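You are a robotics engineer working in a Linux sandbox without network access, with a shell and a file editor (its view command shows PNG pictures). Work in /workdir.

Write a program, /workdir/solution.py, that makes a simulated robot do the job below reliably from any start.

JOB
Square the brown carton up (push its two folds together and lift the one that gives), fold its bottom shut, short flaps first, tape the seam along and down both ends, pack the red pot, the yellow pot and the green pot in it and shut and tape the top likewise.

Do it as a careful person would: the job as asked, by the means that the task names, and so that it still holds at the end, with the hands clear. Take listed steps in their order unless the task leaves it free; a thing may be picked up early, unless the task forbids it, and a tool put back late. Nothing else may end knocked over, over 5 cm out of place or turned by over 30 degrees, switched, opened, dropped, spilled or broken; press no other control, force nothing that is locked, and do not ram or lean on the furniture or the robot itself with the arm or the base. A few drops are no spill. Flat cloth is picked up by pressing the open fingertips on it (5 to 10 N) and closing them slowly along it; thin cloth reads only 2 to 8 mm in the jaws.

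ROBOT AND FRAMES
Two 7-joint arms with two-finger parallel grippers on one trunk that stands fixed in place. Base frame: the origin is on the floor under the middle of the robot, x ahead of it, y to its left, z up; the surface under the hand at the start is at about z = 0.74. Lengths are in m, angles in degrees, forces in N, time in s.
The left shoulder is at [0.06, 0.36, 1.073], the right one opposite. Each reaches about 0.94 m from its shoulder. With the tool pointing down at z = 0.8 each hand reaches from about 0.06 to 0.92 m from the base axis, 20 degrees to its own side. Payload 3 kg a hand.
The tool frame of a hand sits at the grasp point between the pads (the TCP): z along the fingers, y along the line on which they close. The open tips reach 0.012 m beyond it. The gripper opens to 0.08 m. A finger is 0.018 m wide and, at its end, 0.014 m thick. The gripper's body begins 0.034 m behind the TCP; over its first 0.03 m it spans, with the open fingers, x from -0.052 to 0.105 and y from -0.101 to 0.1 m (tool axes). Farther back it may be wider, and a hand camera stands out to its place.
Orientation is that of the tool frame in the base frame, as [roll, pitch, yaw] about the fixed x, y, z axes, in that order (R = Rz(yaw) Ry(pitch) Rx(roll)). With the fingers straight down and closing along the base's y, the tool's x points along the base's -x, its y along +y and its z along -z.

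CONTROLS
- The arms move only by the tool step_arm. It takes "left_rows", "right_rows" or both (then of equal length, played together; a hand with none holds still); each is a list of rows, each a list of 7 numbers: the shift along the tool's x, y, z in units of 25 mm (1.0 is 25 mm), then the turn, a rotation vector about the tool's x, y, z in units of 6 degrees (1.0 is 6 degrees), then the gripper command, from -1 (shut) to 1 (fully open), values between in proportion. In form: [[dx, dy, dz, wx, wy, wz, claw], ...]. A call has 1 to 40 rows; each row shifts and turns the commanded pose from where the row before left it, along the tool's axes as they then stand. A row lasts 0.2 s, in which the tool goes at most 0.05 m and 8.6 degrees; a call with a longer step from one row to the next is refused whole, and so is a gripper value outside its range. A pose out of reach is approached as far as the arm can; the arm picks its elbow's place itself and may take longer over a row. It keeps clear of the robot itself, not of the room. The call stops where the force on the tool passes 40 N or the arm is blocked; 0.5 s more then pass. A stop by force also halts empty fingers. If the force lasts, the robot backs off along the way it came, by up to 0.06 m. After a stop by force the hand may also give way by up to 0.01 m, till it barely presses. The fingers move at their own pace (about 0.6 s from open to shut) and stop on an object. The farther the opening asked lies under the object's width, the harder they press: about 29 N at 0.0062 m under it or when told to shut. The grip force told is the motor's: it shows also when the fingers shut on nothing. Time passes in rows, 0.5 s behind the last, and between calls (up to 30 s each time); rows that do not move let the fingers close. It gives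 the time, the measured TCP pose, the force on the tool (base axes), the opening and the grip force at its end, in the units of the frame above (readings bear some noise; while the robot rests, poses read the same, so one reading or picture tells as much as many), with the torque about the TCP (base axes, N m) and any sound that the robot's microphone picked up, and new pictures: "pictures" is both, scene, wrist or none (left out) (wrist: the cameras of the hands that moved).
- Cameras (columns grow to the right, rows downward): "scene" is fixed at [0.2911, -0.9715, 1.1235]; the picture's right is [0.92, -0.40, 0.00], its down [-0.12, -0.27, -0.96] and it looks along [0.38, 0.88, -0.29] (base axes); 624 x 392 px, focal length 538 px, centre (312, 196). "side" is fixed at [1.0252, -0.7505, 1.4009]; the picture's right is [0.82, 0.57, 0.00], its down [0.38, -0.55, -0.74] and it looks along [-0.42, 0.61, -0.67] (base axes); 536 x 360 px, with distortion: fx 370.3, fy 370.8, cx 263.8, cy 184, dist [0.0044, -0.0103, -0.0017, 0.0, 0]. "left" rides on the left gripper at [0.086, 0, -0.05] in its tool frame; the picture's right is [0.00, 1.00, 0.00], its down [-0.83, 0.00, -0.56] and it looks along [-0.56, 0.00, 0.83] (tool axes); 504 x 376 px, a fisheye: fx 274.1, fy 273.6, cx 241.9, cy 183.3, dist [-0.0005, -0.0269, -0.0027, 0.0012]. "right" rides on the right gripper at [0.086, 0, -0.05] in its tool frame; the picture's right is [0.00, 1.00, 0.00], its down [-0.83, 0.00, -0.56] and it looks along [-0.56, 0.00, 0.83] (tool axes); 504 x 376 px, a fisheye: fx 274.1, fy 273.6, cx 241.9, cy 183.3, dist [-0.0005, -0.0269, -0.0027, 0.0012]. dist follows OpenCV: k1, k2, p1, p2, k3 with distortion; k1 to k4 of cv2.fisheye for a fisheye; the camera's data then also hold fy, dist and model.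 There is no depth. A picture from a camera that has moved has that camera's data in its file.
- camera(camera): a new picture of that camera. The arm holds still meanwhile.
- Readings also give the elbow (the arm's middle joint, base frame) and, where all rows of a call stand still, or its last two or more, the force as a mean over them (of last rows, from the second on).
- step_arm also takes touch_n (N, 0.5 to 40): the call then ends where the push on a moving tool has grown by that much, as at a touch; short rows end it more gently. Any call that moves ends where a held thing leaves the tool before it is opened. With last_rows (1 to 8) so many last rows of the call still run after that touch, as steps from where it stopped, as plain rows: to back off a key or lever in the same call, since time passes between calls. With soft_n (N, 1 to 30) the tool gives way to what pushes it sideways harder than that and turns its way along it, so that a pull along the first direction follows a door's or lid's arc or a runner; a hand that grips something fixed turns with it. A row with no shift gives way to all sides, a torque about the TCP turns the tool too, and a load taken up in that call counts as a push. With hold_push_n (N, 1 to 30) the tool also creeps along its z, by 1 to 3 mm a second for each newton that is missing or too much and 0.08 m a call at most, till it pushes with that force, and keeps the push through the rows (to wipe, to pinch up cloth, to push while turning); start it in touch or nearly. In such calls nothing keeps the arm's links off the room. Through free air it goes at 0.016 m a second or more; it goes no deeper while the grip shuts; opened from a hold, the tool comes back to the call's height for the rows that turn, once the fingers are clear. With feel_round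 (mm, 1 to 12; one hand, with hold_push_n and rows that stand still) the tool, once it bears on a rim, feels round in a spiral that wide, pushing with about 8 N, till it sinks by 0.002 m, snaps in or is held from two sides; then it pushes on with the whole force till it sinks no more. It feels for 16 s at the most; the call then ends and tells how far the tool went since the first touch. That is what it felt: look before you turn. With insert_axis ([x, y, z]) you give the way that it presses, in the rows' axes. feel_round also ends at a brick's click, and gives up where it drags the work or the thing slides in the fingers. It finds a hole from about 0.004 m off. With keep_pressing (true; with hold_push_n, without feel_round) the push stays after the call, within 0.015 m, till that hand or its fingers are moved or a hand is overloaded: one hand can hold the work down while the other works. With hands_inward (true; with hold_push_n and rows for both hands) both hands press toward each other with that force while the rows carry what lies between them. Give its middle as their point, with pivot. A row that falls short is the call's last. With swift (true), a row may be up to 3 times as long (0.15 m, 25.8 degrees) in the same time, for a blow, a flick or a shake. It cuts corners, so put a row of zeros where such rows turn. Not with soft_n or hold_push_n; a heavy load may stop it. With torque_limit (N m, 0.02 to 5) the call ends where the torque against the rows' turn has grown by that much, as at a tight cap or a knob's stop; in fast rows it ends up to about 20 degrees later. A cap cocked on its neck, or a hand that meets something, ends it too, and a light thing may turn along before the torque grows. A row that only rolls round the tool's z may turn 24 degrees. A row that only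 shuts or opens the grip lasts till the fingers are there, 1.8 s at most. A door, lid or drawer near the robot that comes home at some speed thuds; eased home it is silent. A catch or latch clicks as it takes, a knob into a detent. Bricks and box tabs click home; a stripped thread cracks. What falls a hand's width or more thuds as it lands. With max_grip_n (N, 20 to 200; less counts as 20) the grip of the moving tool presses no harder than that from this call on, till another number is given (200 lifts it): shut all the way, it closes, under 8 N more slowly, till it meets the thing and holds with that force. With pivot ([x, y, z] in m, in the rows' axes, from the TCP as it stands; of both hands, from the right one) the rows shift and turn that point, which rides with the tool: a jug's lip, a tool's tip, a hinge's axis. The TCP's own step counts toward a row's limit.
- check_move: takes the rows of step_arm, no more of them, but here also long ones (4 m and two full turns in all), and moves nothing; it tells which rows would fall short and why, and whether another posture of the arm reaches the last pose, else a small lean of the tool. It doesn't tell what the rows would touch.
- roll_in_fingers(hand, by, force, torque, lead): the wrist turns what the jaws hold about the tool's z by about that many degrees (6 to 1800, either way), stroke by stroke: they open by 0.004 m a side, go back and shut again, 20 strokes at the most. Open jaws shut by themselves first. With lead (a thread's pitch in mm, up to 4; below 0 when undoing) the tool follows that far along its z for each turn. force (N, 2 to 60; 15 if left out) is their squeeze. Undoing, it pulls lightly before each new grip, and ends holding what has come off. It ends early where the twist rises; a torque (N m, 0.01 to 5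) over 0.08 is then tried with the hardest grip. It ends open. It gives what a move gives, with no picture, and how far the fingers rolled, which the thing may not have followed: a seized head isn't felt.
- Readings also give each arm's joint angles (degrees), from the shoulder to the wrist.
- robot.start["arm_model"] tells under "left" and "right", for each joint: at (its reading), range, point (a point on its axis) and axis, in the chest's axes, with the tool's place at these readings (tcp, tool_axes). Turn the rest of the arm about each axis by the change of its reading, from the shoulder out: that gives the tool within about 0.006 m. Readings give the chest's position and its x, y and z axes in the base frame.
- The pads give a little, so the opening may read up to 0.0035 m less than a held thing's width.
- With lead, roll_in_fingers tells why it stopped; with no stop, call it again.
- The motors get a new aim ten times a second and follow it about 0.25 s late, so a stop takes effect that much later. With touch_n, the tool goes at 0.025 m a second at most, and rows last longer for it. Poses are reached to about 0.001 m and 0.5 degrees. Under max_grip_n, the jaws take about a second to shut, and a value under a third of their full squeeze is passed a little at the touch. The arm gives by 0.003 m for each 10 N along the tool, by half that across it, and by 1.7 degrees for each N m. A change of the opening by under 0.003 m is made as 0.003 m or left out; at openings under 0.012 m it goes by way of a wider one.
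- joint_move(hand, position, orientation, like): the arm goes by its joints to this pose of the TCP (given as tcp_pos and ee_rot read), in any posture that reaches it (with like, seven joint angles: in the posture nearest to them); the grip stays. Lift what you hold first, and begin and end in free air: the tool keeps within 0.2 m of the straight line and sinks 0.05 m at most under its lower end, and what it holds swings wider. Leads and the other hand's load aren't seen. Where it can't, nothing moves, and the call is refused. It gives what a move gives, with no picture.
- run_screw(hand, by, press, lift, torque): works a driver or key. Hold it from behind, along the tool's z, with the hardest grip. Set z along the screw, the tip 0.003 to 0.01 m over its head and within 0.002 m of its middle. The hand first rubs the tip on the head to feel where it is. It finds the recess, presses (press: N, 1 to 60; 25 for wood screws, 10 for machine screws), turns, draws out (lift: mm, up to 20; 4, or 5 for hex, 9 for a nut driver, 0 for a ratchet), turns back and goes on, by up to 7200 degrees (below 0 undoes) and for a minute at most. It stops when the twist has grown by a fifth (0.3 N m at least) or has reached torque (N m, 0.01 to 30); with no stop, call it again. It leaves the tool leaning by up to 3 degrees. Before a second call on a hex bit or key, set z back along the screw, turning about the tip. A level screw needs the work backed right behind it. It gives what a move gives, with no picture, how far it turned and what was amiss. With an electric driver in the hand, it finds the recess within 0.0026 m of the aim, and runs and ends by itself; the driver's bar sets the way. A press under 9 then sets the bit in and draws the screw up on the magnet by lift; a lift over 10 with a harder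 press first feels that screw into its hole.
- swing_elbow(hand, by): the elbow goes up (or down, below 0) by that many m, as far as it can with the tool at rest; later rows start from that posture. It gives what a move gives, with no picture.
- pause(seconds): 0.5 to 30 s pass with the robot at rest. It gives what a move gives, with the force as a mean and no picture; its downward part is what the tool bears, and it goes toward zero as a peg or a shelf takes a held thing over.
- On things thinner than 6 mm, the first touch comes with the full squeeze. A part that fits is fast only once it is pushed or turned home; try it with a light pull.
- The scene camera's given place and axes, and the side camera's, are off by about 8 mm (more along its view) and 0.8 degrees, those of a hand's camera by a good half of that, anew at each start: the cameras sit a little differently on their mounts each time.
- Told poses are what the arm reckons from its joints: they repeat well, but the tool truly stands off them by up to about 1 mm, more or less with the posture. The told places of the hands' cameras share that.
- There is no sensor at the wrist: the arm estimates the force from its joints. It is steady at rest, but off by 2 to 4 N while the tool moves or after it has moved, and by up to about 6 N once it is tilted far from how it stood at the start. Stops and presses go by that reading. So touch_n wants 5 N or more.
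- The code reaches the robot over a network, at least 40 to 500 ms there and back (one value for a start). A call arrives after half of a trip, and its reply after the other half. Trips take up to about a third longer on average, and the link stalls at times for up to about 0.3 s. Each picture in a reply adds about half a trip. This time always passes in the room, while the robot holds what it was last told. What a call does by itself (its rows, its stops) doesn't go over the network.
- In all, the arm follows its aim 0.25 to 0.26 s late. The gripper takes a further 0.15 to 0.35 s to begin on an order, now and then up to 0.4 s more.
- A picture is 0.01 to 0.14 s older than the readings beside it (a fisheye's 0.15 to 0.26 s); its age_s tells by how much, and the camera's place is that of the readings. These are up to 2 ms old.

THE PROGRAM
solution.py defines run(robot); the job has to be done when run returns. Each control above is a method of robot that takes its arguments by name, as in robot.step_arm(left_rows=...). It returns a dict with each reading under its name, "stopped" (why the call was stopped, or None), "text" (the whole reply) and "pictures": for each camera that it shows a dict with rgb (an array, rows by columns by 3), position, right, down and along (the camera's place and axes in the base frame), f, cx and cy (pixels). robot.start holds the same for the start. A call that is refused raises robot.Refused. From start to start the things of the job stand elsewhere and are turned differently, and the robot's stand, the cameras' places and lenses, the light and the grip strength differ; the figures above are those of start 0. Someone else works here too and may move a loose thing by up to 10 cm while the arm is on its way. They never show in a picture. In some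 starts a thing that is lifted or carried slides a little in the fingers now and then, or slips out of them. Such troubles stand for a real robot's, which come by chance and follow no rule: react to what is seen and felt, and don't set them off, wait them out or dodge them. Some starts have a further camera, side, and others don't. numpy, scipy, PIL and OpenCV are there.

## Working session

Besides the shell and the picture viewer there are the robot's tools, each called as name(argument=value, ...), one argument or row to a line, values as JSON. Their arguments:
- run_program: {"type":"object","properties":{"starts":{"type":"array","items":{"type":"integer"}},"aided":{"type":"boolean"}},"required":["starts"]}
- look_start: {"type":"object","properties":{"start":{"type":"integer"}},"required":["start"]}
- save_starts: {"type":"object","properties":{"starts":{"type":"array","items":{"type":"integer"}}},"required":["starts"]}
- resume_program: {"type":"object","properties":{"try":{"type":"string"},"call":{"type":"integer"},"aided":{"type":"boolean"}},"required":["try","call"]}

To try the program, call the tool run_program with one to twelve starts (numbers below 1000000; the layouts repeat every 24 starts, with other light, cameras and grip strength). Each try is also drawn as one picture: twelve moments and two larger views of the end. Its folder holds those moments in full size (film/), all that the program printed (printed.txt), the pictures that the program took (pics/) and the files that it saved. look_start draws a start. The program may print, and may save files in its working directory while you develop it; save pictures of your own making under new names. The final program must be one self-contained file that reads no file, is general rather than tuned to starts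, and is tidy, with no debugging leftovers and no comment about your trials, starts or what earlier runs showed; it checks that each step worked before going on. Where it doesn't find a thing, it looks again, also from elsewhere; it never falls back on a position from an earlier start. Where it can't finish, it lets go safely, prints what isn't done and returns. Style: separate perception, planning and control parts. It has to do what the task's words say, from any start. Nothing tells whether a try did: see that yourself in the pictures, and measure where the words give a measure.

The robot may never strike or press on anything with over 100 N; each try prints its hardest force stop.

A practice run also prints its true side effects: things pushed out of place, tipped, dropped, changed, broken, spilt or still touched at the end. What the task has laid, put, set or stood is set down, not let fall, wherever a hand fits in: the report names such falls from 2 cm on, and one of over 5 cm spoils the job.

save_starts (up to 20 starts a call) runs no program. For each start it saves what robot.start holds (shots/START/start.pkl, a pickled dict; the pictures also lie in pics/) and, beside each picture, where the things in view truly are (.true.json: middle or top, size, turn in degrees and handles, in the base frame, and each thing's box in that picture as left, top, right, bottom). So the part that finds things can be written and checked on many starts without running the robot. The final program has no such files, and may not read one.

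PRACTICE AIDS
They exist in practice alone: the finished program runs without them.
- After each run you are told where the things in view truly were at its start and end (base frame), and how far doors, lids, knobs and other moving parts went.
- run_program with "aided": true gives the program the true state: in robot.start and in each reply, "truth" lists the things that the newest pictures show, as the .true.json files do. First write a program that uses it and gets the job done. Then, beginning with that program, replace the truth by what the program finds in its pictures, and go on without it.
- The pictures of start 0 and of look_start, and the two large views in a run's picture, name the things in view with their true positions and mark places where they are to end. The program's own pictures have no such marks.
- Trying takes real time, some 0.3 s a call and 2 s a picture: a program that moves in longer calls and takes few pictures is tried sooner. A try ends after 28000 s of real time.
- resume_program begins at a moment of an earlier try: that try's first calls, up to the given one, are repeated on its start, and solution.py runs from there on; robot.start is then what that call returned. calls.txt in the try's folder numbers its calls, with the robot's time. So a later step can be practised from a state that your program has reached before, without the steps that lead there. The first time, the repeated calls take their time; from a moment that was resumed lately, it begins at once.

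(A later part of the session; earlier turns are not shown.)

View /workdir/start0/pics/000_scene.png

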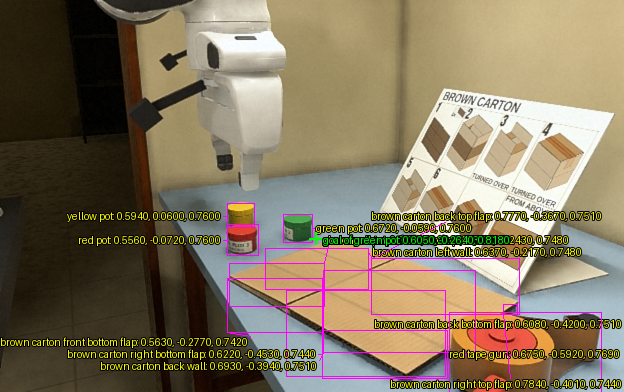

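View /workdir/runs/015_start6/film.png

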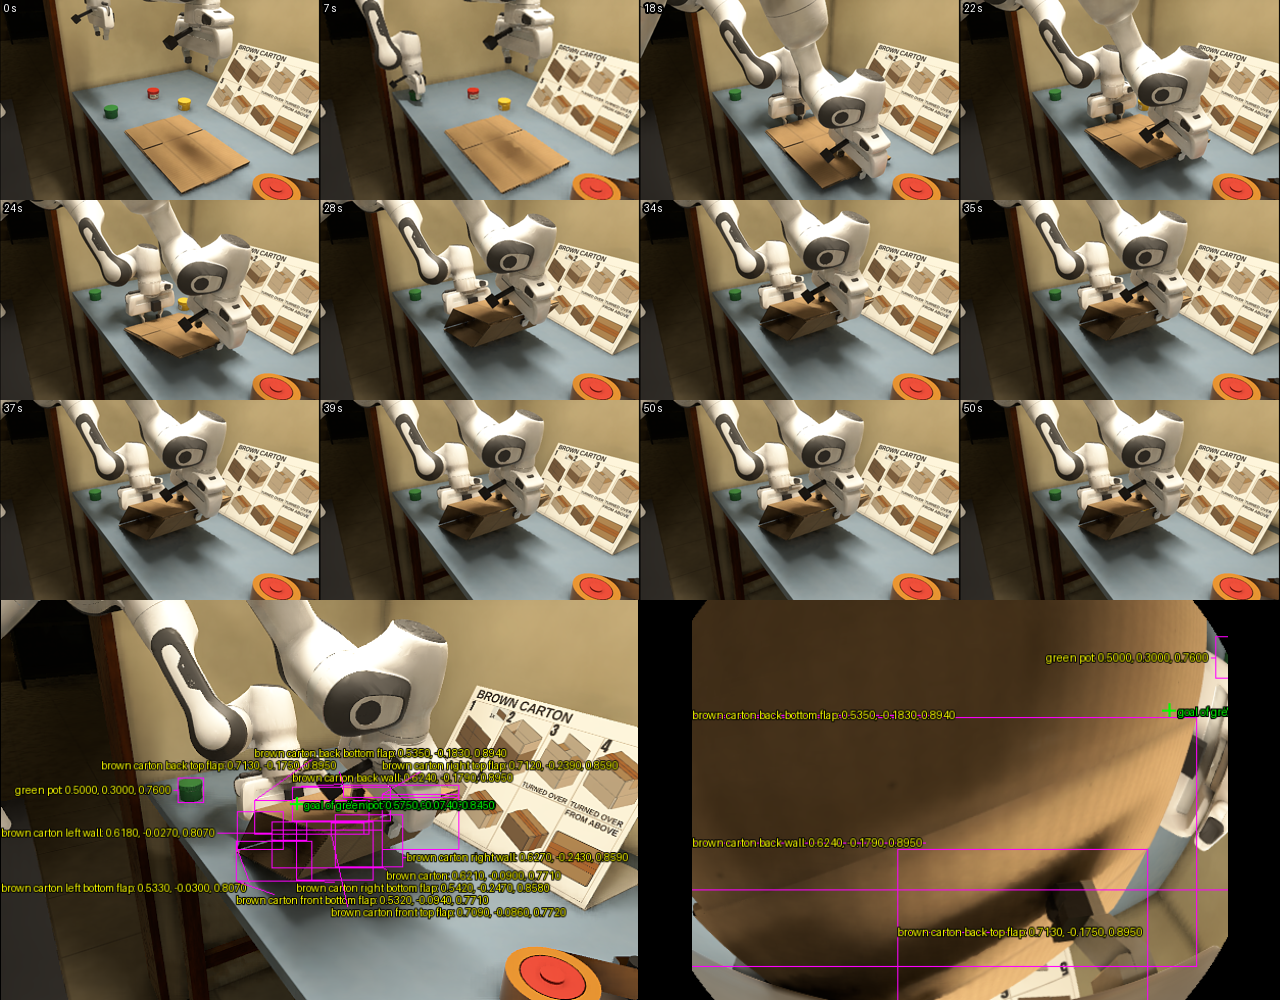

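```bash
cd /workdir; cat runs/011_start6/printed.txt; cat runs/011_start6/calls.txt | tr '\n' ';'; echo; cat runs/012_start6/printed.txt; cat tools/summ.py; python3 tools/summ.py
```

```text
  ## 2 0.005 F [-1.6  9.7  1.9] [  0.9 -10.1   0.6] L [ 1.6  4.4 -0.5] R [-0.2    -4.8914 -0.1   ] bb=0 bt=0 bw=178 fb=0 ft=0 lb=0 lt=0 lw=2 rb=-0 rw=2 ([0.621, -0.145, 0.742], -90.0, 0) [0.577, -0.145, 0.818]
  ## 2 0.010 F [-1.8 18.5  2.7] [  1.1 -18.6   0. ] L [ 1.7  9.3 -0.4] R [-0.7    -9.6914  0.5   ] bb=0 bt=0 bw=178 fb=0 ft=0 lb=0 lt=0 lw=2 rb=-0 rw=2 ([0.621, -0.145, 0.742], -90.0, 0) [0.577, -0.145, 0.819]
  ## 2 0.015 F [-2.7 28.6  5.2] [  0.9 -29.1   0.3] L [ 3.1 14.3 -0.4] R [ -0.3    -14.4914   0.9   ] bb=0 bt=0 bw=178 fb=0 ft=0 lb=0 lt=0 lw=2 rb=-0 rw=2 ([0.622, -0.145, 0.742], -90.0, 0) [0.578, -0.145, 0.818]
  ## 6 0.015 F [-2.5 29.   5.2] [  2.1 -28.8   1.5] L [ 3.1 14.4 -0.4] R [ -0.5    -14.4217   1.4707] bb=0 bw=173 fb=0 ft=0 lb=0 lt=0 lw=7 rb=-0 rt=-0 rw=7 ([0.622, -0.145, 0.742], -90.0, 0) [0.578, -0.145, 0.818]
  ## 12 0.014 F [-1.4 27.5  4.6] [  0.3 -25.6   3.3] L [ 3.  13.6 -0.4] R [  0.3    -12.4779   2.5632] bb=0 bw=165 fb=0 ft=0 lb=0 lt=0 lw=15 rb=-0 rt=-0 rw=15 ([0.623, -0.145, 0.742], -90.0, 0) [0.578, -0.145, 0.818]
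  ## 20 0.008 F [-0.3 14.9  1.5] [  1.  -15.3   3.4] L [ 2.   7.4 -0.5] R [ 0.4    -6.5461  2.347 ] bb=0 bt=0 bw=157 fb=0 ft=0 lb=0 lt=0 lw=23 rb=-0 rt=-0 rw=23 ([0.622, -0.146, 0.742], -90.0, 0) [0.577, -0.146, 0.818]
  ## 30 0.005 F [-0.2  9.1  0.4] [ 0.2 -9.3  3.6] L [ 0.8  4.9 -0.5] R [ 0.7    -3.3962  2.15  ] bb=0 bt=0 bw=147 fb=0 ft=0 lb=0 lt=0 lw=33 rb=-0 rt=-0 rw=33 ([0.621, -0.146, 0.742], -90.0, 0) [0.577, -0.146, 0.818]
  ## 45 0.004 F [-0.6  6.5 -0.3] [ 0.5 -5.3  3.8] L [ 0.4  3.6 -0.9] R [ 0.5   -2.134  1.784] bb=0 bt=0 bw=132 fb=0 ft=0 lb=0 lt=0 lw=48 rb=-0 rt=-0 rw=48 ([0.621, -0.147, 0.742], -90.0, 0) [0.576, -0.147, 0.818]
  ## 60 0.003 F [-1.6 15.8 10. ] [  1.6 -13.    1.4] L [3.5 6.  4.8] R [-0.     -5.9     1.3462] bb=0 bt=0 bw=116 fb=0 ft=0 lb=0 lt=0 lw=64 rb=-0 rt=-0 rw=64 ([0.622, -0.155, 0.742], -91.0, 0) [0.578, -0.154, 0.818]
  ## released bt=0 bw=161 fb=0 ft=0 lb=0 lt=0 lw=19 rb=-0 rt=-0 rw=19 ([0.62, -0.15, 0.742], -90.0, 0) [0.575, -0.15, 0.818]
  ## later bt=0 bw=161 fb=0 ft=0 lb=0 lt=0 lw=19 rb=-0 rt=-0 rw=19 ([0.62, -0.15, 0.742], -90.0, 0) [0.575, -0.15, 0.818]
1 3.9 s step_arm;2 6.0 s step_arm;3 6.2 s camera;4 7.9 s step_arm;5 8.1 s camera;6 9.7 s step_arm;7 9.9 s camera;8 11.7 s step_arm;9 11.9 s camera;10 14.0 s step_arm;11 14.2 s camera;12 16.6 s step_arm;13 16.9 s camera;14 19.4 s step_arm;15 19.6 s camera;16 22.9 s step_arm;17 23.1 s camera;18 26.3 s step_arm;19 26.5 s camera;20 29.9 s step_arm;21 30.1 s camera;22 41.0 s pause;23 41.2 s camera;24 41.5 s camera;
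t=2.7 r at [ 0.5799 -0.4997  0.9501] err [-0.1  0.3  0.1] 0.1deg F [0.2 0.4 0.9] open 0.08 q [ -8.5   7.7  -6.6 128.2   1.5  44.1 -16.2]
t=5.3 r at [ 0.6002 -0.5797  0.7693] err [-1.01    0.2703  0.3   ] 0.1deg F [ 0.2 -0.2  0.8] open 0.0448 q [-16.8  35.5  -5.  118.1   6.3  26.7 -36.3]
t=7.7 r at [ 0.6002 -0.5796  0.7694] err [-1.01    0.3703  0.4   ] 0.2deg F [-0.4  0.3  0.3] open 0.022 q [-16.7  35.5  -5.  118.    6.2  26.8 -36.2]
t=11.2 r at [ 0.601  -0.5799  1.0185] err [-0.21    0.0703 -0.5   ] 0.5deg F [ 0.6  0.9 -3.2] open 0.022 q [-14.7   9.4  -7.6 114.6   1.   56.5 -32.6]
t=16.8 r at [ 0.6512 -0.2703  0.9869] err [-0.4769 -0.3    -0.6185] 0.2deg F [-1.3  2.  -6. ] open 0.022 q [-18.9  32.5   7.6 107.9  77.8  95.    9.8]
t=20.9 l at [ 0.6196 -0.0701  0.7657] err [-0.4 -0.1 -0.3] 0.1deg F [-1.   0.1 -0.3] open 0.05 q [23.6 49.9 14.2 96.8 39.7 22.9 85.8]
t=22.3 l at [ 0.6201 -0.0703  0.7626] err [ 0.1 -0.3  5.6] 0.1deg F [-5.1  2.3 12.4] open 0.05 q [23.5 50.5 14.3 96.3 39.8 22.8 85.6]
t=25.0 r at [ 0.6517 -0.2694  0.9383] err [0.0231 0.6    3.7815] 1.3deg F [-1.   2.6  5.4] open 0.022 q [-18.6  38.5   7.5 105.6  77.   94.    4.9]
t=27.1 r at [ 0.6219 -0.2688  0.9381] err [0.2231 1.2    3.5815] 1.6deg F [1.2 1.6 4.2] open 0.022 q [-19.3  34.8   7.3 112.1  76.7  94.    1.7]
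t=30.2 r at [ 0.5719 -0.2694  0.9382] err [0.2231 0.6    3.6815] 1.8deg F [1.2 1.8 4.2] open 0.022 q [-20.4  29.2   6.9 121.9  75.8  94.3  -2.7]
t=33.3 r at [ 0.5218 -0.2692  0.9378] err [0.1231 0.8    3.2815] 1.9deg F [0.1 2.3 5.8] open 0.022 q [-21.4  23.9   6.2 131.   74.8  94.6  -6.9]
.5, 50.6, 14.3, 96.2, 39.7, 22.9, 85.5]
left_elbow: [0.322, 0.224, 1.2118]
right_tcp_pos: [0.5218, -0.2692, 0.9378]
right_ee_rot: [89.7, -58.1, -179.7]
right_wrist_force: [0.1, 2.3, 5.8]
right_mean force: [-0.09, 2.4, 5.64]
right_wrist_torque: [-0.22, -0.66, -0.34]
right_opening: 0.022
right_finger_force: 43.1
right_joint angles: [-21.4, 23.9, 6.2, 131.0, 74.8, 94.6, -6.9]
right_elbow: [0.2521, -0.4259, 1.3289]
right joints allow a turn about the tool's z of: [120.0, -200.0]
chest position: [-0.0003, -0.0001, 1.0729]
chest axes: [[1.0, 0.0, 0.0004], [0.0, 1.0, -0.0001], [-0.0004, 0.0001, 1.0]]
t=36.1 r at [ 0.5207 -0.27    0.9777] err [-0.9769  0.      0.1815] 0.2deg F [-0.8  2.4 -5.6] open 0.022 q [-21.7  17.8   6.3 133.   75.3  96.1  -1.2]
[{'name': 'red tape gun', 'centre': [0.557, -0.269, 0.95], 'size': [0.307, 0.125, 0.058], 'yaw': 0.0, 'tilt': 90, 'foot_top_z': [0.786, 1.114], 'handles': [[0.495, -0.27, 1.022]]}]
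import json,glob,pickle,numpy as np
for s in range(24):
    th={}
    for f in glob.glob(f'shots/{s}/pics/*.true.json'):
        for t in json.load(open(f))['things']: th[t['name']]=t
    st=pickle.load(open(f'shots/{s}/start.pkl','rb'))
    print('==',s, list(st['pictures']), 'L',st['left_tcp_pos'],st['left_ee_rot'],'R',st['right_tcp_pos'],st['right_ee_rot'], 'chest',st['chest position'], st['chest axes'][0])
    for n,t in th.items():
        if 'flap' in n or 'wall' in n: continue
        print('   ',n,t.get('centre',t.get('top')),t['size'],t['yaw'],t.get('foot_top_z'),t.get('handles',''))
== 0 ['scene', 'right', 'left', 'side'] L [0.5735, 0.1107, 1.005] [-180.0, 0.0, -180.0] R [0.458, -0.3966, 0.9768] [-180.0, 0.0, 180.0] chest [-0.0, 0.0002, 1.0731] [1.0, 0.0, 0.0]
    brown carton [0.647, -0.251, 0.742] [0.22, 0.101, 0.004] -72.0 [0.74, 0.743] 
    red pot [0.556, -0.072, 0.76] [0.055, 0.055, 0.04] -54.0 [0.74, 0.78] 
    brown carton inside [0.605, -0.264, 0.818] [0.208, 0.138] -72.0 None 
    yellow pot [0.594, 0.06, 0.76] [0.055, 0.055, 0.04] -157.0 [0.74, 0.78] 
    green pot [0.672, -0.059, 0.76] [0.055, 0.055, 0.04] -122.0 [0.74, 0.78] 
    red tape gun [0.675, -0.592, 0.769] [0.307, 0.125, 0.058] 22.0 [0.74, 0.798] [[0.595, -0.644, 0.769]]
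== 1 ['scene', 'right', 'left', 'side'] L [0.6255, 0.2018, 1.053] [-180.0, 0.0, 180.0] R [0.4943, -0.2866, 1.0042] [180.0, 0.0, 180.0] chest [-0.0001, -0.0001, 1.0731] [1.0, -0.0002, 0.0]
    brown carton [0.736, -0.131, 0.742] [0.22, 0.101, 0.004] -88.0 [0.74, 0.743] 
    red pot [0.787, 0.044, 0.76] [0.055, 0.055, 0.04] 31.0 [0.74, 0.78] 
    brown carton inside [0.692, -0.132, 0.818] [0.208, 0.138] -88.0 None 
    yellow pot [0.673, 0.036, 0.76] [0.055, 0.055, 0.04] -179.0 [0.74, 0.78] 
    green pot [0.786, 0.161, 0.76] [0.055, 0.055, 0.04] 45.0 [0.74, 0.78] 
    red tape gun [0.785, -0.493, 0.769] [0.307, 0.125, 0.058] -10.0 [0.74, 0.798] [[0.69, -0.494, 0.769]]
== 2 ['scene', 'right', 'left', 'side'] L [0.5762, 0.2936, 1.0686] [-180.0, 0.0, -180.0] R [0.5726, -0.2808, 1.0753] [-180.0, 0.0, -180.0] chest [-0.0, -0.0, 1.073] [1.0, 0.0, 0.0]
    brown carton [0.704, -0.125, 0.742] [0.22, 0.101, 0.004] -111.0 [0.74, 0.743] 
    red pot [0.609, 0.155, 0.76] [0.055, 0.055, 0.04] -20.0 [0.74, 0.78] 
    brown carton inside [0.662, -0.109, 0.818] [0.208, 0.138] -111.0 None 
    yellow pot [0.739, 0.076, 0.76] [0.055, 0.055, 0.04] 156.0 [0.74, 0.78] 
    green pot [0.849, 0.164, 0.76] [0.055, 0.055, 0.04] 80.0 [0.74, 0.78] 
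== 3 ['scene', 'right', 'left', 'side'] L [0.4884, 0.165, 0.9926] [180.0, 0.0, 180.0] R [0.5968, -0.223, 1.0274] [-180.0, 0.0, -180.0] chest [0.0, -0.0001, 1.0729] [1.0, 0.0, 0.0]
    brown carton [0.595, -0.156, 0.742] [0.22, 0.101, 0.004] -111.0 [0.74, 0.743] 
    red pot [0.57, 0.049, 0.76] [0.055, 0.055, 0.04] -54.0 [0.74, 0.78] 
    brown carton inside [0.553, -0.14, 0.818] [0.208, 0.138] -111.0 None 
    yellow pot [0.621, 0.172, 0.76] [0.055, 0.055, 0.04] -141.0 [0.74, 0.78] 
    green pot [0.475, 0.218, 0.76] [0.055, 0.055, 0.04] -13.0 [0.74, 0.78] 
== 4 ['scene', 'right', 'left', 'side'] L [0.5903, 0.2359, 0.9939] [180.0, 0.0, 180.0] R [0.5928, -0.2948, 1.0796] [180.0, 0.0, -180.0] chest [-0.0001, -0.0, 1.0731] [1.0, -0.0002, 0.0]
    brown carton [0.696, -0.239, 0.742] [0.22, 0.101, 0.004] -86.0 [0.74, 0.743] 
    red pot [0.655, -0.051, 0.76] [0.055, 0.055, 0.04] 163.0 [0.74, 0.78] 
    brown carton inside [0.652, -0.242, 0.818] [0.208, 0.138] -86.0 None 
    yellow pot [0.653, 0.148, 0.76] [0.055, 0.055, 0.04] -127.0 [0.74, 0.78] 
    green pot [0.753, 0.142, 0.76] [0.055, 0.055, 0.04] -152.0 [0.74, 0.78] 
== 5 ['scene', 'right', 'left', 'side'] L [0.559, 0.1355, 0.9967] [-180.0, 0.1, -179.9] R [0.5498, -0.3128, 0.999] [180.0, 0.0, -179.9] chest [-0.0001, 0.0, 1.073] [1.0, 0.0, 0.0]
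    brown carton [0.694, -0.186, 0.742] [0.22, 0.101, 0.004] -78.0 [0.74, 0.743] 
    red pot [0.627, -0.023, 0.76] [0.055, 0.055, 0.04] 4.0 [0.74, 0.78] 
    brown carton inside [0.65, -0.195, 0.818] [0.208, 0.138] -78.0 None 
    yellow pot [0.669, 0.147, 0.76] [0.055, 0.055, 0.04] 179.0 [0.74, 0.78] 
    green pot [0.793, 0.038, 0.76] [0.055, 0.055, 0.04] -145.0 [0.74, 0.78] 
    red tape gun [0.781, -0.596, 0.769] [0.307, 0.125, 0.058] -6.0 [0.74, 0.798] [[0.687, -0.604, 0.769]]
== 6 ['scene', 'right', 'left', 'side'] L [0.5237, 0.2111, 1.0489] [180.0, 0.0, -180.0] R [0.6293, -0.2681, 1.0433] [-180.0, 0.1, -180.0] chest [0.0001, -0.0002, 1.0729] [1.0, 0.0, 0.0]
    brown carton [0.62, -0.145, 0.742] [0.22, 0.101, 0.004] -90.0 [0.74, 0.743] 
    red pot [0.74, 0.18, 0.76] [0.055, 0.055, 0.04] 10.0 [0.74, 0.78] 
    brown carton inside [0.575, -0.145, 0.818] [0.208, 0.138] -90.0 None 
    yellow pot [0.798, 0.011, 0.76] [0.055, 0.055, 0.04] -132.0 [0.74, 0.78] 
    green pot [0.5, 0.101, 0.76] [0.055, 0.055, 0.04] 128.0 [0.74, 0.78] 
== 7 ['scene', 'right', 'left', 'side'] L [0.6047, 0.2783, 0.9883] [-180.0, 0.0, -180.0] R [0.6003, -0.3455, 1.007] [-180.0, 0.0, 179.9] chest [0.0001, -0.0002, 1.0729] [1.0, -0.0002, 0.0]
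    brown carton [0.72, -0.145, 0.742] [0.22, 0.101, 0.004] -90.0 [0.74, 0.743] 
    red pot [0.743, 0.135, 0.76] [0.055, 0.055, 0.04] -24.0 [0.74, 0.78] 
    brown carton inside [0.675, -0.145, 0.818] [0.208, 0.138] -90.0 None 
    yellow pot [0.77, 0.009, 0.76] [0.055, 0.055, 0.04] -3.0 [0.74, 0.78] 
    green pot [0.639, 0.145, 0.76] [0.055, 0.055, 0.04] -177.0 [0.74, 0.78] 
    red tape gun [0.739, -0.556, 0.769] [0.307, 0.125, 0.058] 10.0 [0.74, 0.798] [[0.65, -0.589, 0.769]]
== 8 ['scene', 'right', 'left', 'side'] L [0.4811, 0.2492, 1.0487] [180.0, 0.0, 180.0] R [0.664, -0.1674, 1.0606] [180.0, 0.0, -180.0] chest [0.0001, 0.0, 1.0729] [1.0, 0.0, 0.0]
    brown carton [0.72, -0.045, 0.742] [0.22, 0.101, 0.004] -90.0 [0.74, 0.743] 
    red pot [0.827, 0.257, 0.76] [0.055, 0.055, 0.04] 93.0 [0.74, 0.78] 
    brown carton inside [0.675, -0.045, 0.818] [0.208, 0.138] -90.0 None 
    yellow pot [0.707, 0.276, 0.76] [0.055, 0.055, 0.04] -41.0 [0.74, 0.78] 
    green pot [0.844, 0.131, 0.76] [0.055, 0.055, 0.04] 162.0 [0.74, 0.78] 
    red tape gun [0.739, -0.456, 0.769] [0.307, 0.125, 0.058] 10.0 [0.74, 0.798] [[0.65, -0.489, 0.769]]
== 9 ['scene', 'right', 'left', 'side'] L [0.5494, 0.2282, 1.0435] [-180.0, 0.0, 180.0] R [0.5112, -0.3156, 1.004] [179.9, 0.0, 179.8] chest [0.0001, -0.0, 1.073] [1.0, 0.0, 0.0]
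    brown carton [0.682, -0.174, 0.742] [0.22, 0.101, 0.004] -109.0 [0.74, 0.743] 
    red pot [0.842, 0.047, 0.76] [0.055, 0.055, 0.04] -14.0 [0.74, 0.78] 
    brown carton inside [0.64, -0.159, 0.818] [0.208, 0.138] -109.0 None 
    yellow pot [0.655, 0.185, 0.76] [0.055, 0.055, 0.04] -139.0 [0.74, 0.78] 
    green pot [0.82, -0.036, 0.76] [0.055, 0.055, 0.04] -100.0 [0.74, 0.78] 
    red tape gun [0.689, -0.606, 0.769] [0.307, 0.125, 0.058] 10.0 [0.74, 0.798] [[0.6, -0.639, 0.769]]
== 10 ['scene', 'right', 'left', 'side'] L [0.6322, 0.1903, 0.9852] [180.0, 0.0, -180.0] R [0.5596, -0.3562, 0.9852] [180.0, -0.1, 179.9] chest [0.0, -0.0001, 1.073] [1.0, -0.0002, 0.0]
    brown carton [0.665, -0.204, 0.742] [0.22, 0.101, 0.004] -112.0 [0.74, 0.743] 
    red pot [0.725, 0.012, 0.76] [0.055, 0.055, 0.04] 104.0 [0.74, 0.78] 
    brown carton inside [0.623, -0.187, 0.818] [0.208, 0.138] -112.0 None 
    yellow pot [0.682, 0.204, 0.76] [0.055, 0.055, 0.04] -68.0 [0.74, 0.78] 
    green pot [0.811, 0.093, 0.76] [0.055, 0.055, 0.04] -1.0 [0.74, 0.78] 
    red tape gun [0.703, -0.572, 0.769] [0.307, 0.125, 0.058] 3.0 [0.74, 0.798] [[0.61, -0.594, 0.769]]
    leaflet [0.953, -0.248, 0.873] [0.42, 0.193, 0.265] -76.0 [0.74, 1.005] 
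== 11 ['scene', 'right', 'left', 'side'] L [0.5631, 0.2446, 0.9954] [-180.0, 0.0, -180.0] R [0.6307, -0.2313, 1.0587] [-180.0, 0.0, 179.9] chest [-0.0, 0.0001, 1.073] [1.0, -0.0002, 0.0]
    brown carton [0.591, -0.125, 0.742] [0.22, 0.101, 0.004] -93.0 [0.74, 0.743] 
    red pot [0.498, 0.083, 0.76] [0.055, 0.055, 0.04] 54.0 [0.74, 0.78] 
    brown carton inside [0.547, -0.122, 0.818] [0.208, 0.138] -93.0 None 
    yellow pot [0.605, 0.142, 0.76] [0.055, 0.055, 0.04] -122.0 [0.74, 0.78] 
    green pot [0.732, 0.064, 0.76] [0.055, 0.055, 0.04] -72.0 [0.74, 0.78] 
== 12 ['scene', 'right', 'left', 'side'] L [0.5758, 0.1801, 0.9773] [-180.0, 0.0, -180.0] R [0.6174, -0.2071, 0.9742] [-180.0, -0.1, 179.9] chest [0.0002, 0.0001, 1.073] [1.0, -0.0002, 0.0]
    brown carton [0.726, -0.133, 0.742] [0.22, 0.101, 0.004] -71.0 [0.74, 0.743] 
    red pot [0.69, 0.224, 0.76] [0.055, 0.055, 0.04] 21.0 [0.74, 0.78] 
    brown carton inside [0.684, -0.147, 0.818] [0.208, 0.138] -71.0 None 
    yellow pot [0.772, 0.14, 0.76] [0.055, 0.055, 0.04] -11.0 [0.74, 0.78] 
    green pot [0.724, 0.061, 0.76] [0.055, 0.055, 0.04] 5.0 [0.74, 0.78] 
    red tape gun [0.785, -0.494, 0.769] [0.307, 0.125, 0.058] 13.0 [0.74, 0.798] [[0.697, -0.531, 0.769]]
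== 13 ['scene', 'right', 'left', 'side'] L [0.5035, 0.1985, 0.9928] [180.0, 0.0, 179.9] R [0.5616, -0.1642, 0.9922] [179.9, 0.0, 180.0] chest [0.0001, -0.0, 1.073] [1.0, 0.0, 0.0]
    red pot [0.549, 0.048, 0.76] [0.055, 0.055, 0.04] -158.0 [0.74, 0.78] 
    brown carton inside [0.694, -0.06, 0.818] [0.208, 0.138] -115.0 None 
    yellow pot [0.747, 0.135, 0.76] [0.055, 0.055, 0.04] 179.0 [0.74, 0.78] 
    green pot [0.846, 0.142, 0.76] [0.055, 0.055, 0.04] 21.0 [0.74, 0.78] 
    red tape gun [0.693, -0.438, 0.769] [0.307, 0.125, 0.058] 8.0 [0.74, 0.798] [[0.603, -0.468, 0.769]]
== 14 ['scene', 'right', 'left', 'side'] L [0.5662, 0.2391, 1.0559] [180.0, 0.0, -180.0] R [0.5145, -0.1876, 1.0077] [180.0, 0.0, 180.0] chest [-0.0001, -0.0002, 1.073] [1.0, -0.0002, 0.0]
    brown carton [0.669, -0.077, 0.742] [0.22, 0.101, 0.004] -87.0 [0.74, 0.743] 
    red pot [0.574, 0.103, 0.76] [0.055, 0.055, 0.04] -87.0 [0.74, 0.78] 
    brown carton inside [0.625, -0.079, 0.818] [0.208, 0.138] -87.0 None 
    yellow pot [0.799, 0.314, 0.76] [0.055, 0.055, 0.04] 32.0 [0.74, 0.78] 
    green pot [0.725, 0.151, 0.76] [0.055, 0.055, 0.04] -157.0 [0.74, 0.78] 
== 15 ['scene', 'right', 'left', 'side'] L [0.587, 0.1259, 0.9928] [180.0, 0.0, -180.0] R [0.5761, -0.3235, 1.0406] [180.0, 0.0, -180.0] chest [0.0, -0.0001, 1.073] [1.0, -0.0002, 0.0]
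    brown carton [0.678, -0.224, 0.742] [0.22, 0.101, 0.004] -94.0 [0.74, 0.743] 
    red pot [0.579, 0.12, 0.76] [0.055, 0.055, 0.04] 61.0 [0.74, 0.78] 
    brown carton inside [0.634, -0.221, 0.818] [0.208, 0.138] -94.0 None 
    yellow pot [0.673, -0.028, 0.76] [0.055, 0.055, 0.04] 68.0 [0.74, 0.78] 
    green pot [0.666, 0.137, 0.76] [0.055, 0.055, 0.04] 19.0 [0.74, 0.78] 
== 16 ['scene', 'right', 'left', 'side'] L [0.6037, 0.118, 1.0758] [-180.0, 0.0, 180.0] R [0.4983, -0.4044, 1.0357] [180.0, -0.1, -180.0] chest [-0.0, 0.0, 1.073] [1.0, 0.0, 0.0]
    brown carton [0.623, -0.221, 0.742] [0.22, 0.101, 0.004] -85.0 [0.74, 0.743] 
    red pot [0.622, -0.002, 0.76] [0.055, 0.055, 0.04] 8.0 [0.74, 0.78] 
    brown carton inside [0.579, -0.225, 0.818] [0.208, 0.138] -85.0 None 
    yellow pot [0.816, -0.126, 0.76] [0.055, 0.055, 0.04] 76.0 [0.74, 0.78] 
    green pot [0.858, -0.017, 0.76] [0.055, 0.055, 0.04] -109.0 [0.74, 0.78] 
== 17 ['scene', 'right', 'left', 'side'] L [0.5726, 0.2356, 1.0625] [180.0, 0.0, 180.0] R [0.5142, -0.3021, 1.0251] [-180.0, 0.0, 180.0] chest [-0.0, 0.0, 1.0732] [1.0, 0.0, 0.0]
    brown carton [0.671, -0.167, 0.742] [0.22, 0.101, 0.004] -92.0 [0.74, 0.743] 
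    red pot [0.55, 0.119, 0.76] [0.055, 0.055, 0.04] -1.0 [0.74, 0.78] 
    brown carton inside [0.626, -0.165, 0.818] [0.208, 0.138] -92.0 None 
    yellow pot [0.502, -0.014, 0.76] [0.055, 0.055, 0.04] 105.0 [0.74, 0.78] 
    green pot [0.699, 0.071, 0.76] [0.055, 0.055, 0.04] -85.0 [0.74, 0.78] 
    red tape gun [0.668, -0.556, 0.769] [0.307, 0.125, 0.058] -3.0 [0.74, 0.798] [[0.574, -0.568, 0.769]]
== 18 ['scene', 'right', 'left', 'side'] L [0.5981, 0.1621, 1.0001] [180.0, 0.0, 180.0] R [0.5576, -0.2108, 0.9964] [-180.0, 0.0, -180.0] chest [0.0001, -0.0, 1.0731] [1.0, -0.0002, 0.0]
    brown carton [0.709, -0.12, 0.742] [0.22, 0.101, 0.004] -89.0 [0.74, 0.743] 
    red pot [0.534, -0.024, 0.76] [0.055, 0.055, 0.04] -10.0 [0.74, 0.78] 
    brown carton inside [0.665, -0.121, 0.818] [0.208, 0.138] -89.0 None 
    yellow pot [0.58, 0.102, 0.76] [0.055, 0.055, 0.04] 163.0 [0.74, 0.78] 
    green pot [0.693, 0.049, 0.76] [0.055, 0.055, 0.04] -110.0 [0.74, 0.78] 
== 19 ['scene', 'right', 'left', 'side'] L [0.6386, 0.2562, 1.0587] [-180.0, 0.0, -180.0] R [0.5845, -0.3021, 1.0364] [-180.0, 0.0, 179.9] chest [-0.0, -0.0, 1.073] [1.0, -0.0002, 0.0]
    brown carton [0.761, -0.149, 0.742] [0.22, 0.101, 0.004] -86.0 [0.74, 0.743] 
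    red pot [0.63, 0.024, 0.76] [0.055, 0.055, 0.04] 41.0 [0.74, 0.78] 
    brown carton inside [0.716, -0.152, 0.818] [0.208, 0.138] -86.0 None 
    yellow pot [0.8, 0.103, 0.76] [0.055, 0.055, 0.04] -142.0 [0.74, 0.78] 
    green pot [0.728, 0.207, 0.76] [0.055, 0.055, 0.04] -45.0 [0.74, 0.78] 
    red tape gun [0.785, -0.481, 0.769] [0.307, 0.125, 0.058] 17.0 [0.74, 0.798] [[0.701, -0.524, 0.769]]
== 20 ['scene', 'right', 'left', 'side'] L [0.5942, 0.233, 1.0151] [180.0, 0.0, -180.0] R [0.626, -0.3011, 0.9735] [-180.0, 0.0, -180.0] chest [-0.0, 0.0001, 1.0731] [1.0, -0.0002, 0.0]
    brown carton [0.575, -0.123, 0.742] [0.22, 0.101, 0.004] -95.0 [0.74, 0.743] 
    red pot [0.797, 0.059, 0.76] [0.055, 0.055, 0.04] -40.0 [0.74, 0.78] 
    brown carton inside [0.53, -0.119, 0.818] [0.208, 0.138] -95.0 None 
    yellow pot [0.685, 0.084, 0.76] [0.055, 0.055, 0.04] 62.0 [0.74, 0.78] 
    green pot [0.716, 0.255, 0.76] [0.055, 0.055, 0.04] 83.0 [0.74, 0.78] 
    red tape gun [0.692, -0.467, 0.769] [0.307, 0.125, 0.058] 13.0 [0.74, 0.798] [[0.605, -0.504, 0.769]]
    leaflet [0.998, -0.198, 0.873] [0.42, 0.193, 0.265] -83.0 [0.74, 1.005] 
== 21 ['scene', 'right', 'left', 'side'] L [0.6235, 0.2653, 1.081] [-180.0, 0.0, 180.0] R [0.5829, -0.2176, 0.9718] [180.0, -0.1, -180.0] chest [-0.0, -0.0002, 1.0729] [1.0, 0.0, 0.0]
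    brown carton [0.669, -0.215, 0.742] [0.22, 0.101, 0.004] -115.0 [0.74, 0.743] 
    red pot [0.812, 0.178, 0.76] [0.055, 0.055, 0.04] 33.0 [0.74, 0.78] 
    brown carton inside [0.629, -0.196, 0.818] [0.208, 0.138] -115.0 None 
    yellow pot [0.673, 0.201, 0.76] [0.055, 0.055, 0.04] -6.0 [0.74, 0.78] 
    green pot [0.765, 0.04, 0.76] [0.055, 0.055, 0.04] 2.0 [0.74, 0.78] 
== 22 ['scene', 'right', 'left', 'side'] L [0.5103, 0.1892, 1.0721] [180.0, -0.1, 179.9] R [0.5931, -0.2455, 1.0475] [-180.0, 0.1, -179.9] chest [0.0001, 0.0, 1.073] [1.0, -0.0002, 0.0]
    red pot [0.629, 0.099, 0.76] [0.055, 0.055, 0.04] 138.0 [0.74, 0.78] 
    brown carton inside [0.619, -0.1, 0.818] [0.208, 0.138] -107.0 None 
    yellow pot [0.727, 0.096, 0.76] [0.055, 0.055, 0.04] 30.0 [0.74, 0.78] 
    green pot [0.594, 0.21, 0.76] [0.055, 0.055, 0.04] -144.0 [0.74, 0.78] 
    red tape gun [0.694, -0.53, 0.769] [0.307, 0.125, 0.058] 6.0 [0.74, 0.798] [[0.603, -0.557, 0.769]]
== 23 ['scene', 'right', 'left', 'side'] L [0.536, 0.1975, 1.0609] [179.9, 0.0, 179.9] R [0.4988, -0.3131, 1.0208] [179.7, 0.0, 179.7] chest [0.0, -0.0002, 1.0731] [1.0, -0.0002, 0.0]
    brown carton [0.664, -0.168, 0.742] [0.22, 0.101, 0.004] -115.0 [0.74, 0.743] 
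    red pot [0.663, 0.096, 0.76] [0.055, 0.055, 0.04] 27.0 [0.74, 0.78] 
    brown carton inside [0.624, -0.15, 0.818] [0.208, 0.138] -115.0 None 
    yellow pot [0.528, 0.113, 0.76] [0.055, 0.055, 0.04] 0.0 [0.74, 0.78] 
    green pot [0.705, 0.008, 0.76] [0.055, 0.055, 0.04] -13.0 [0.74, 0.78] 
```

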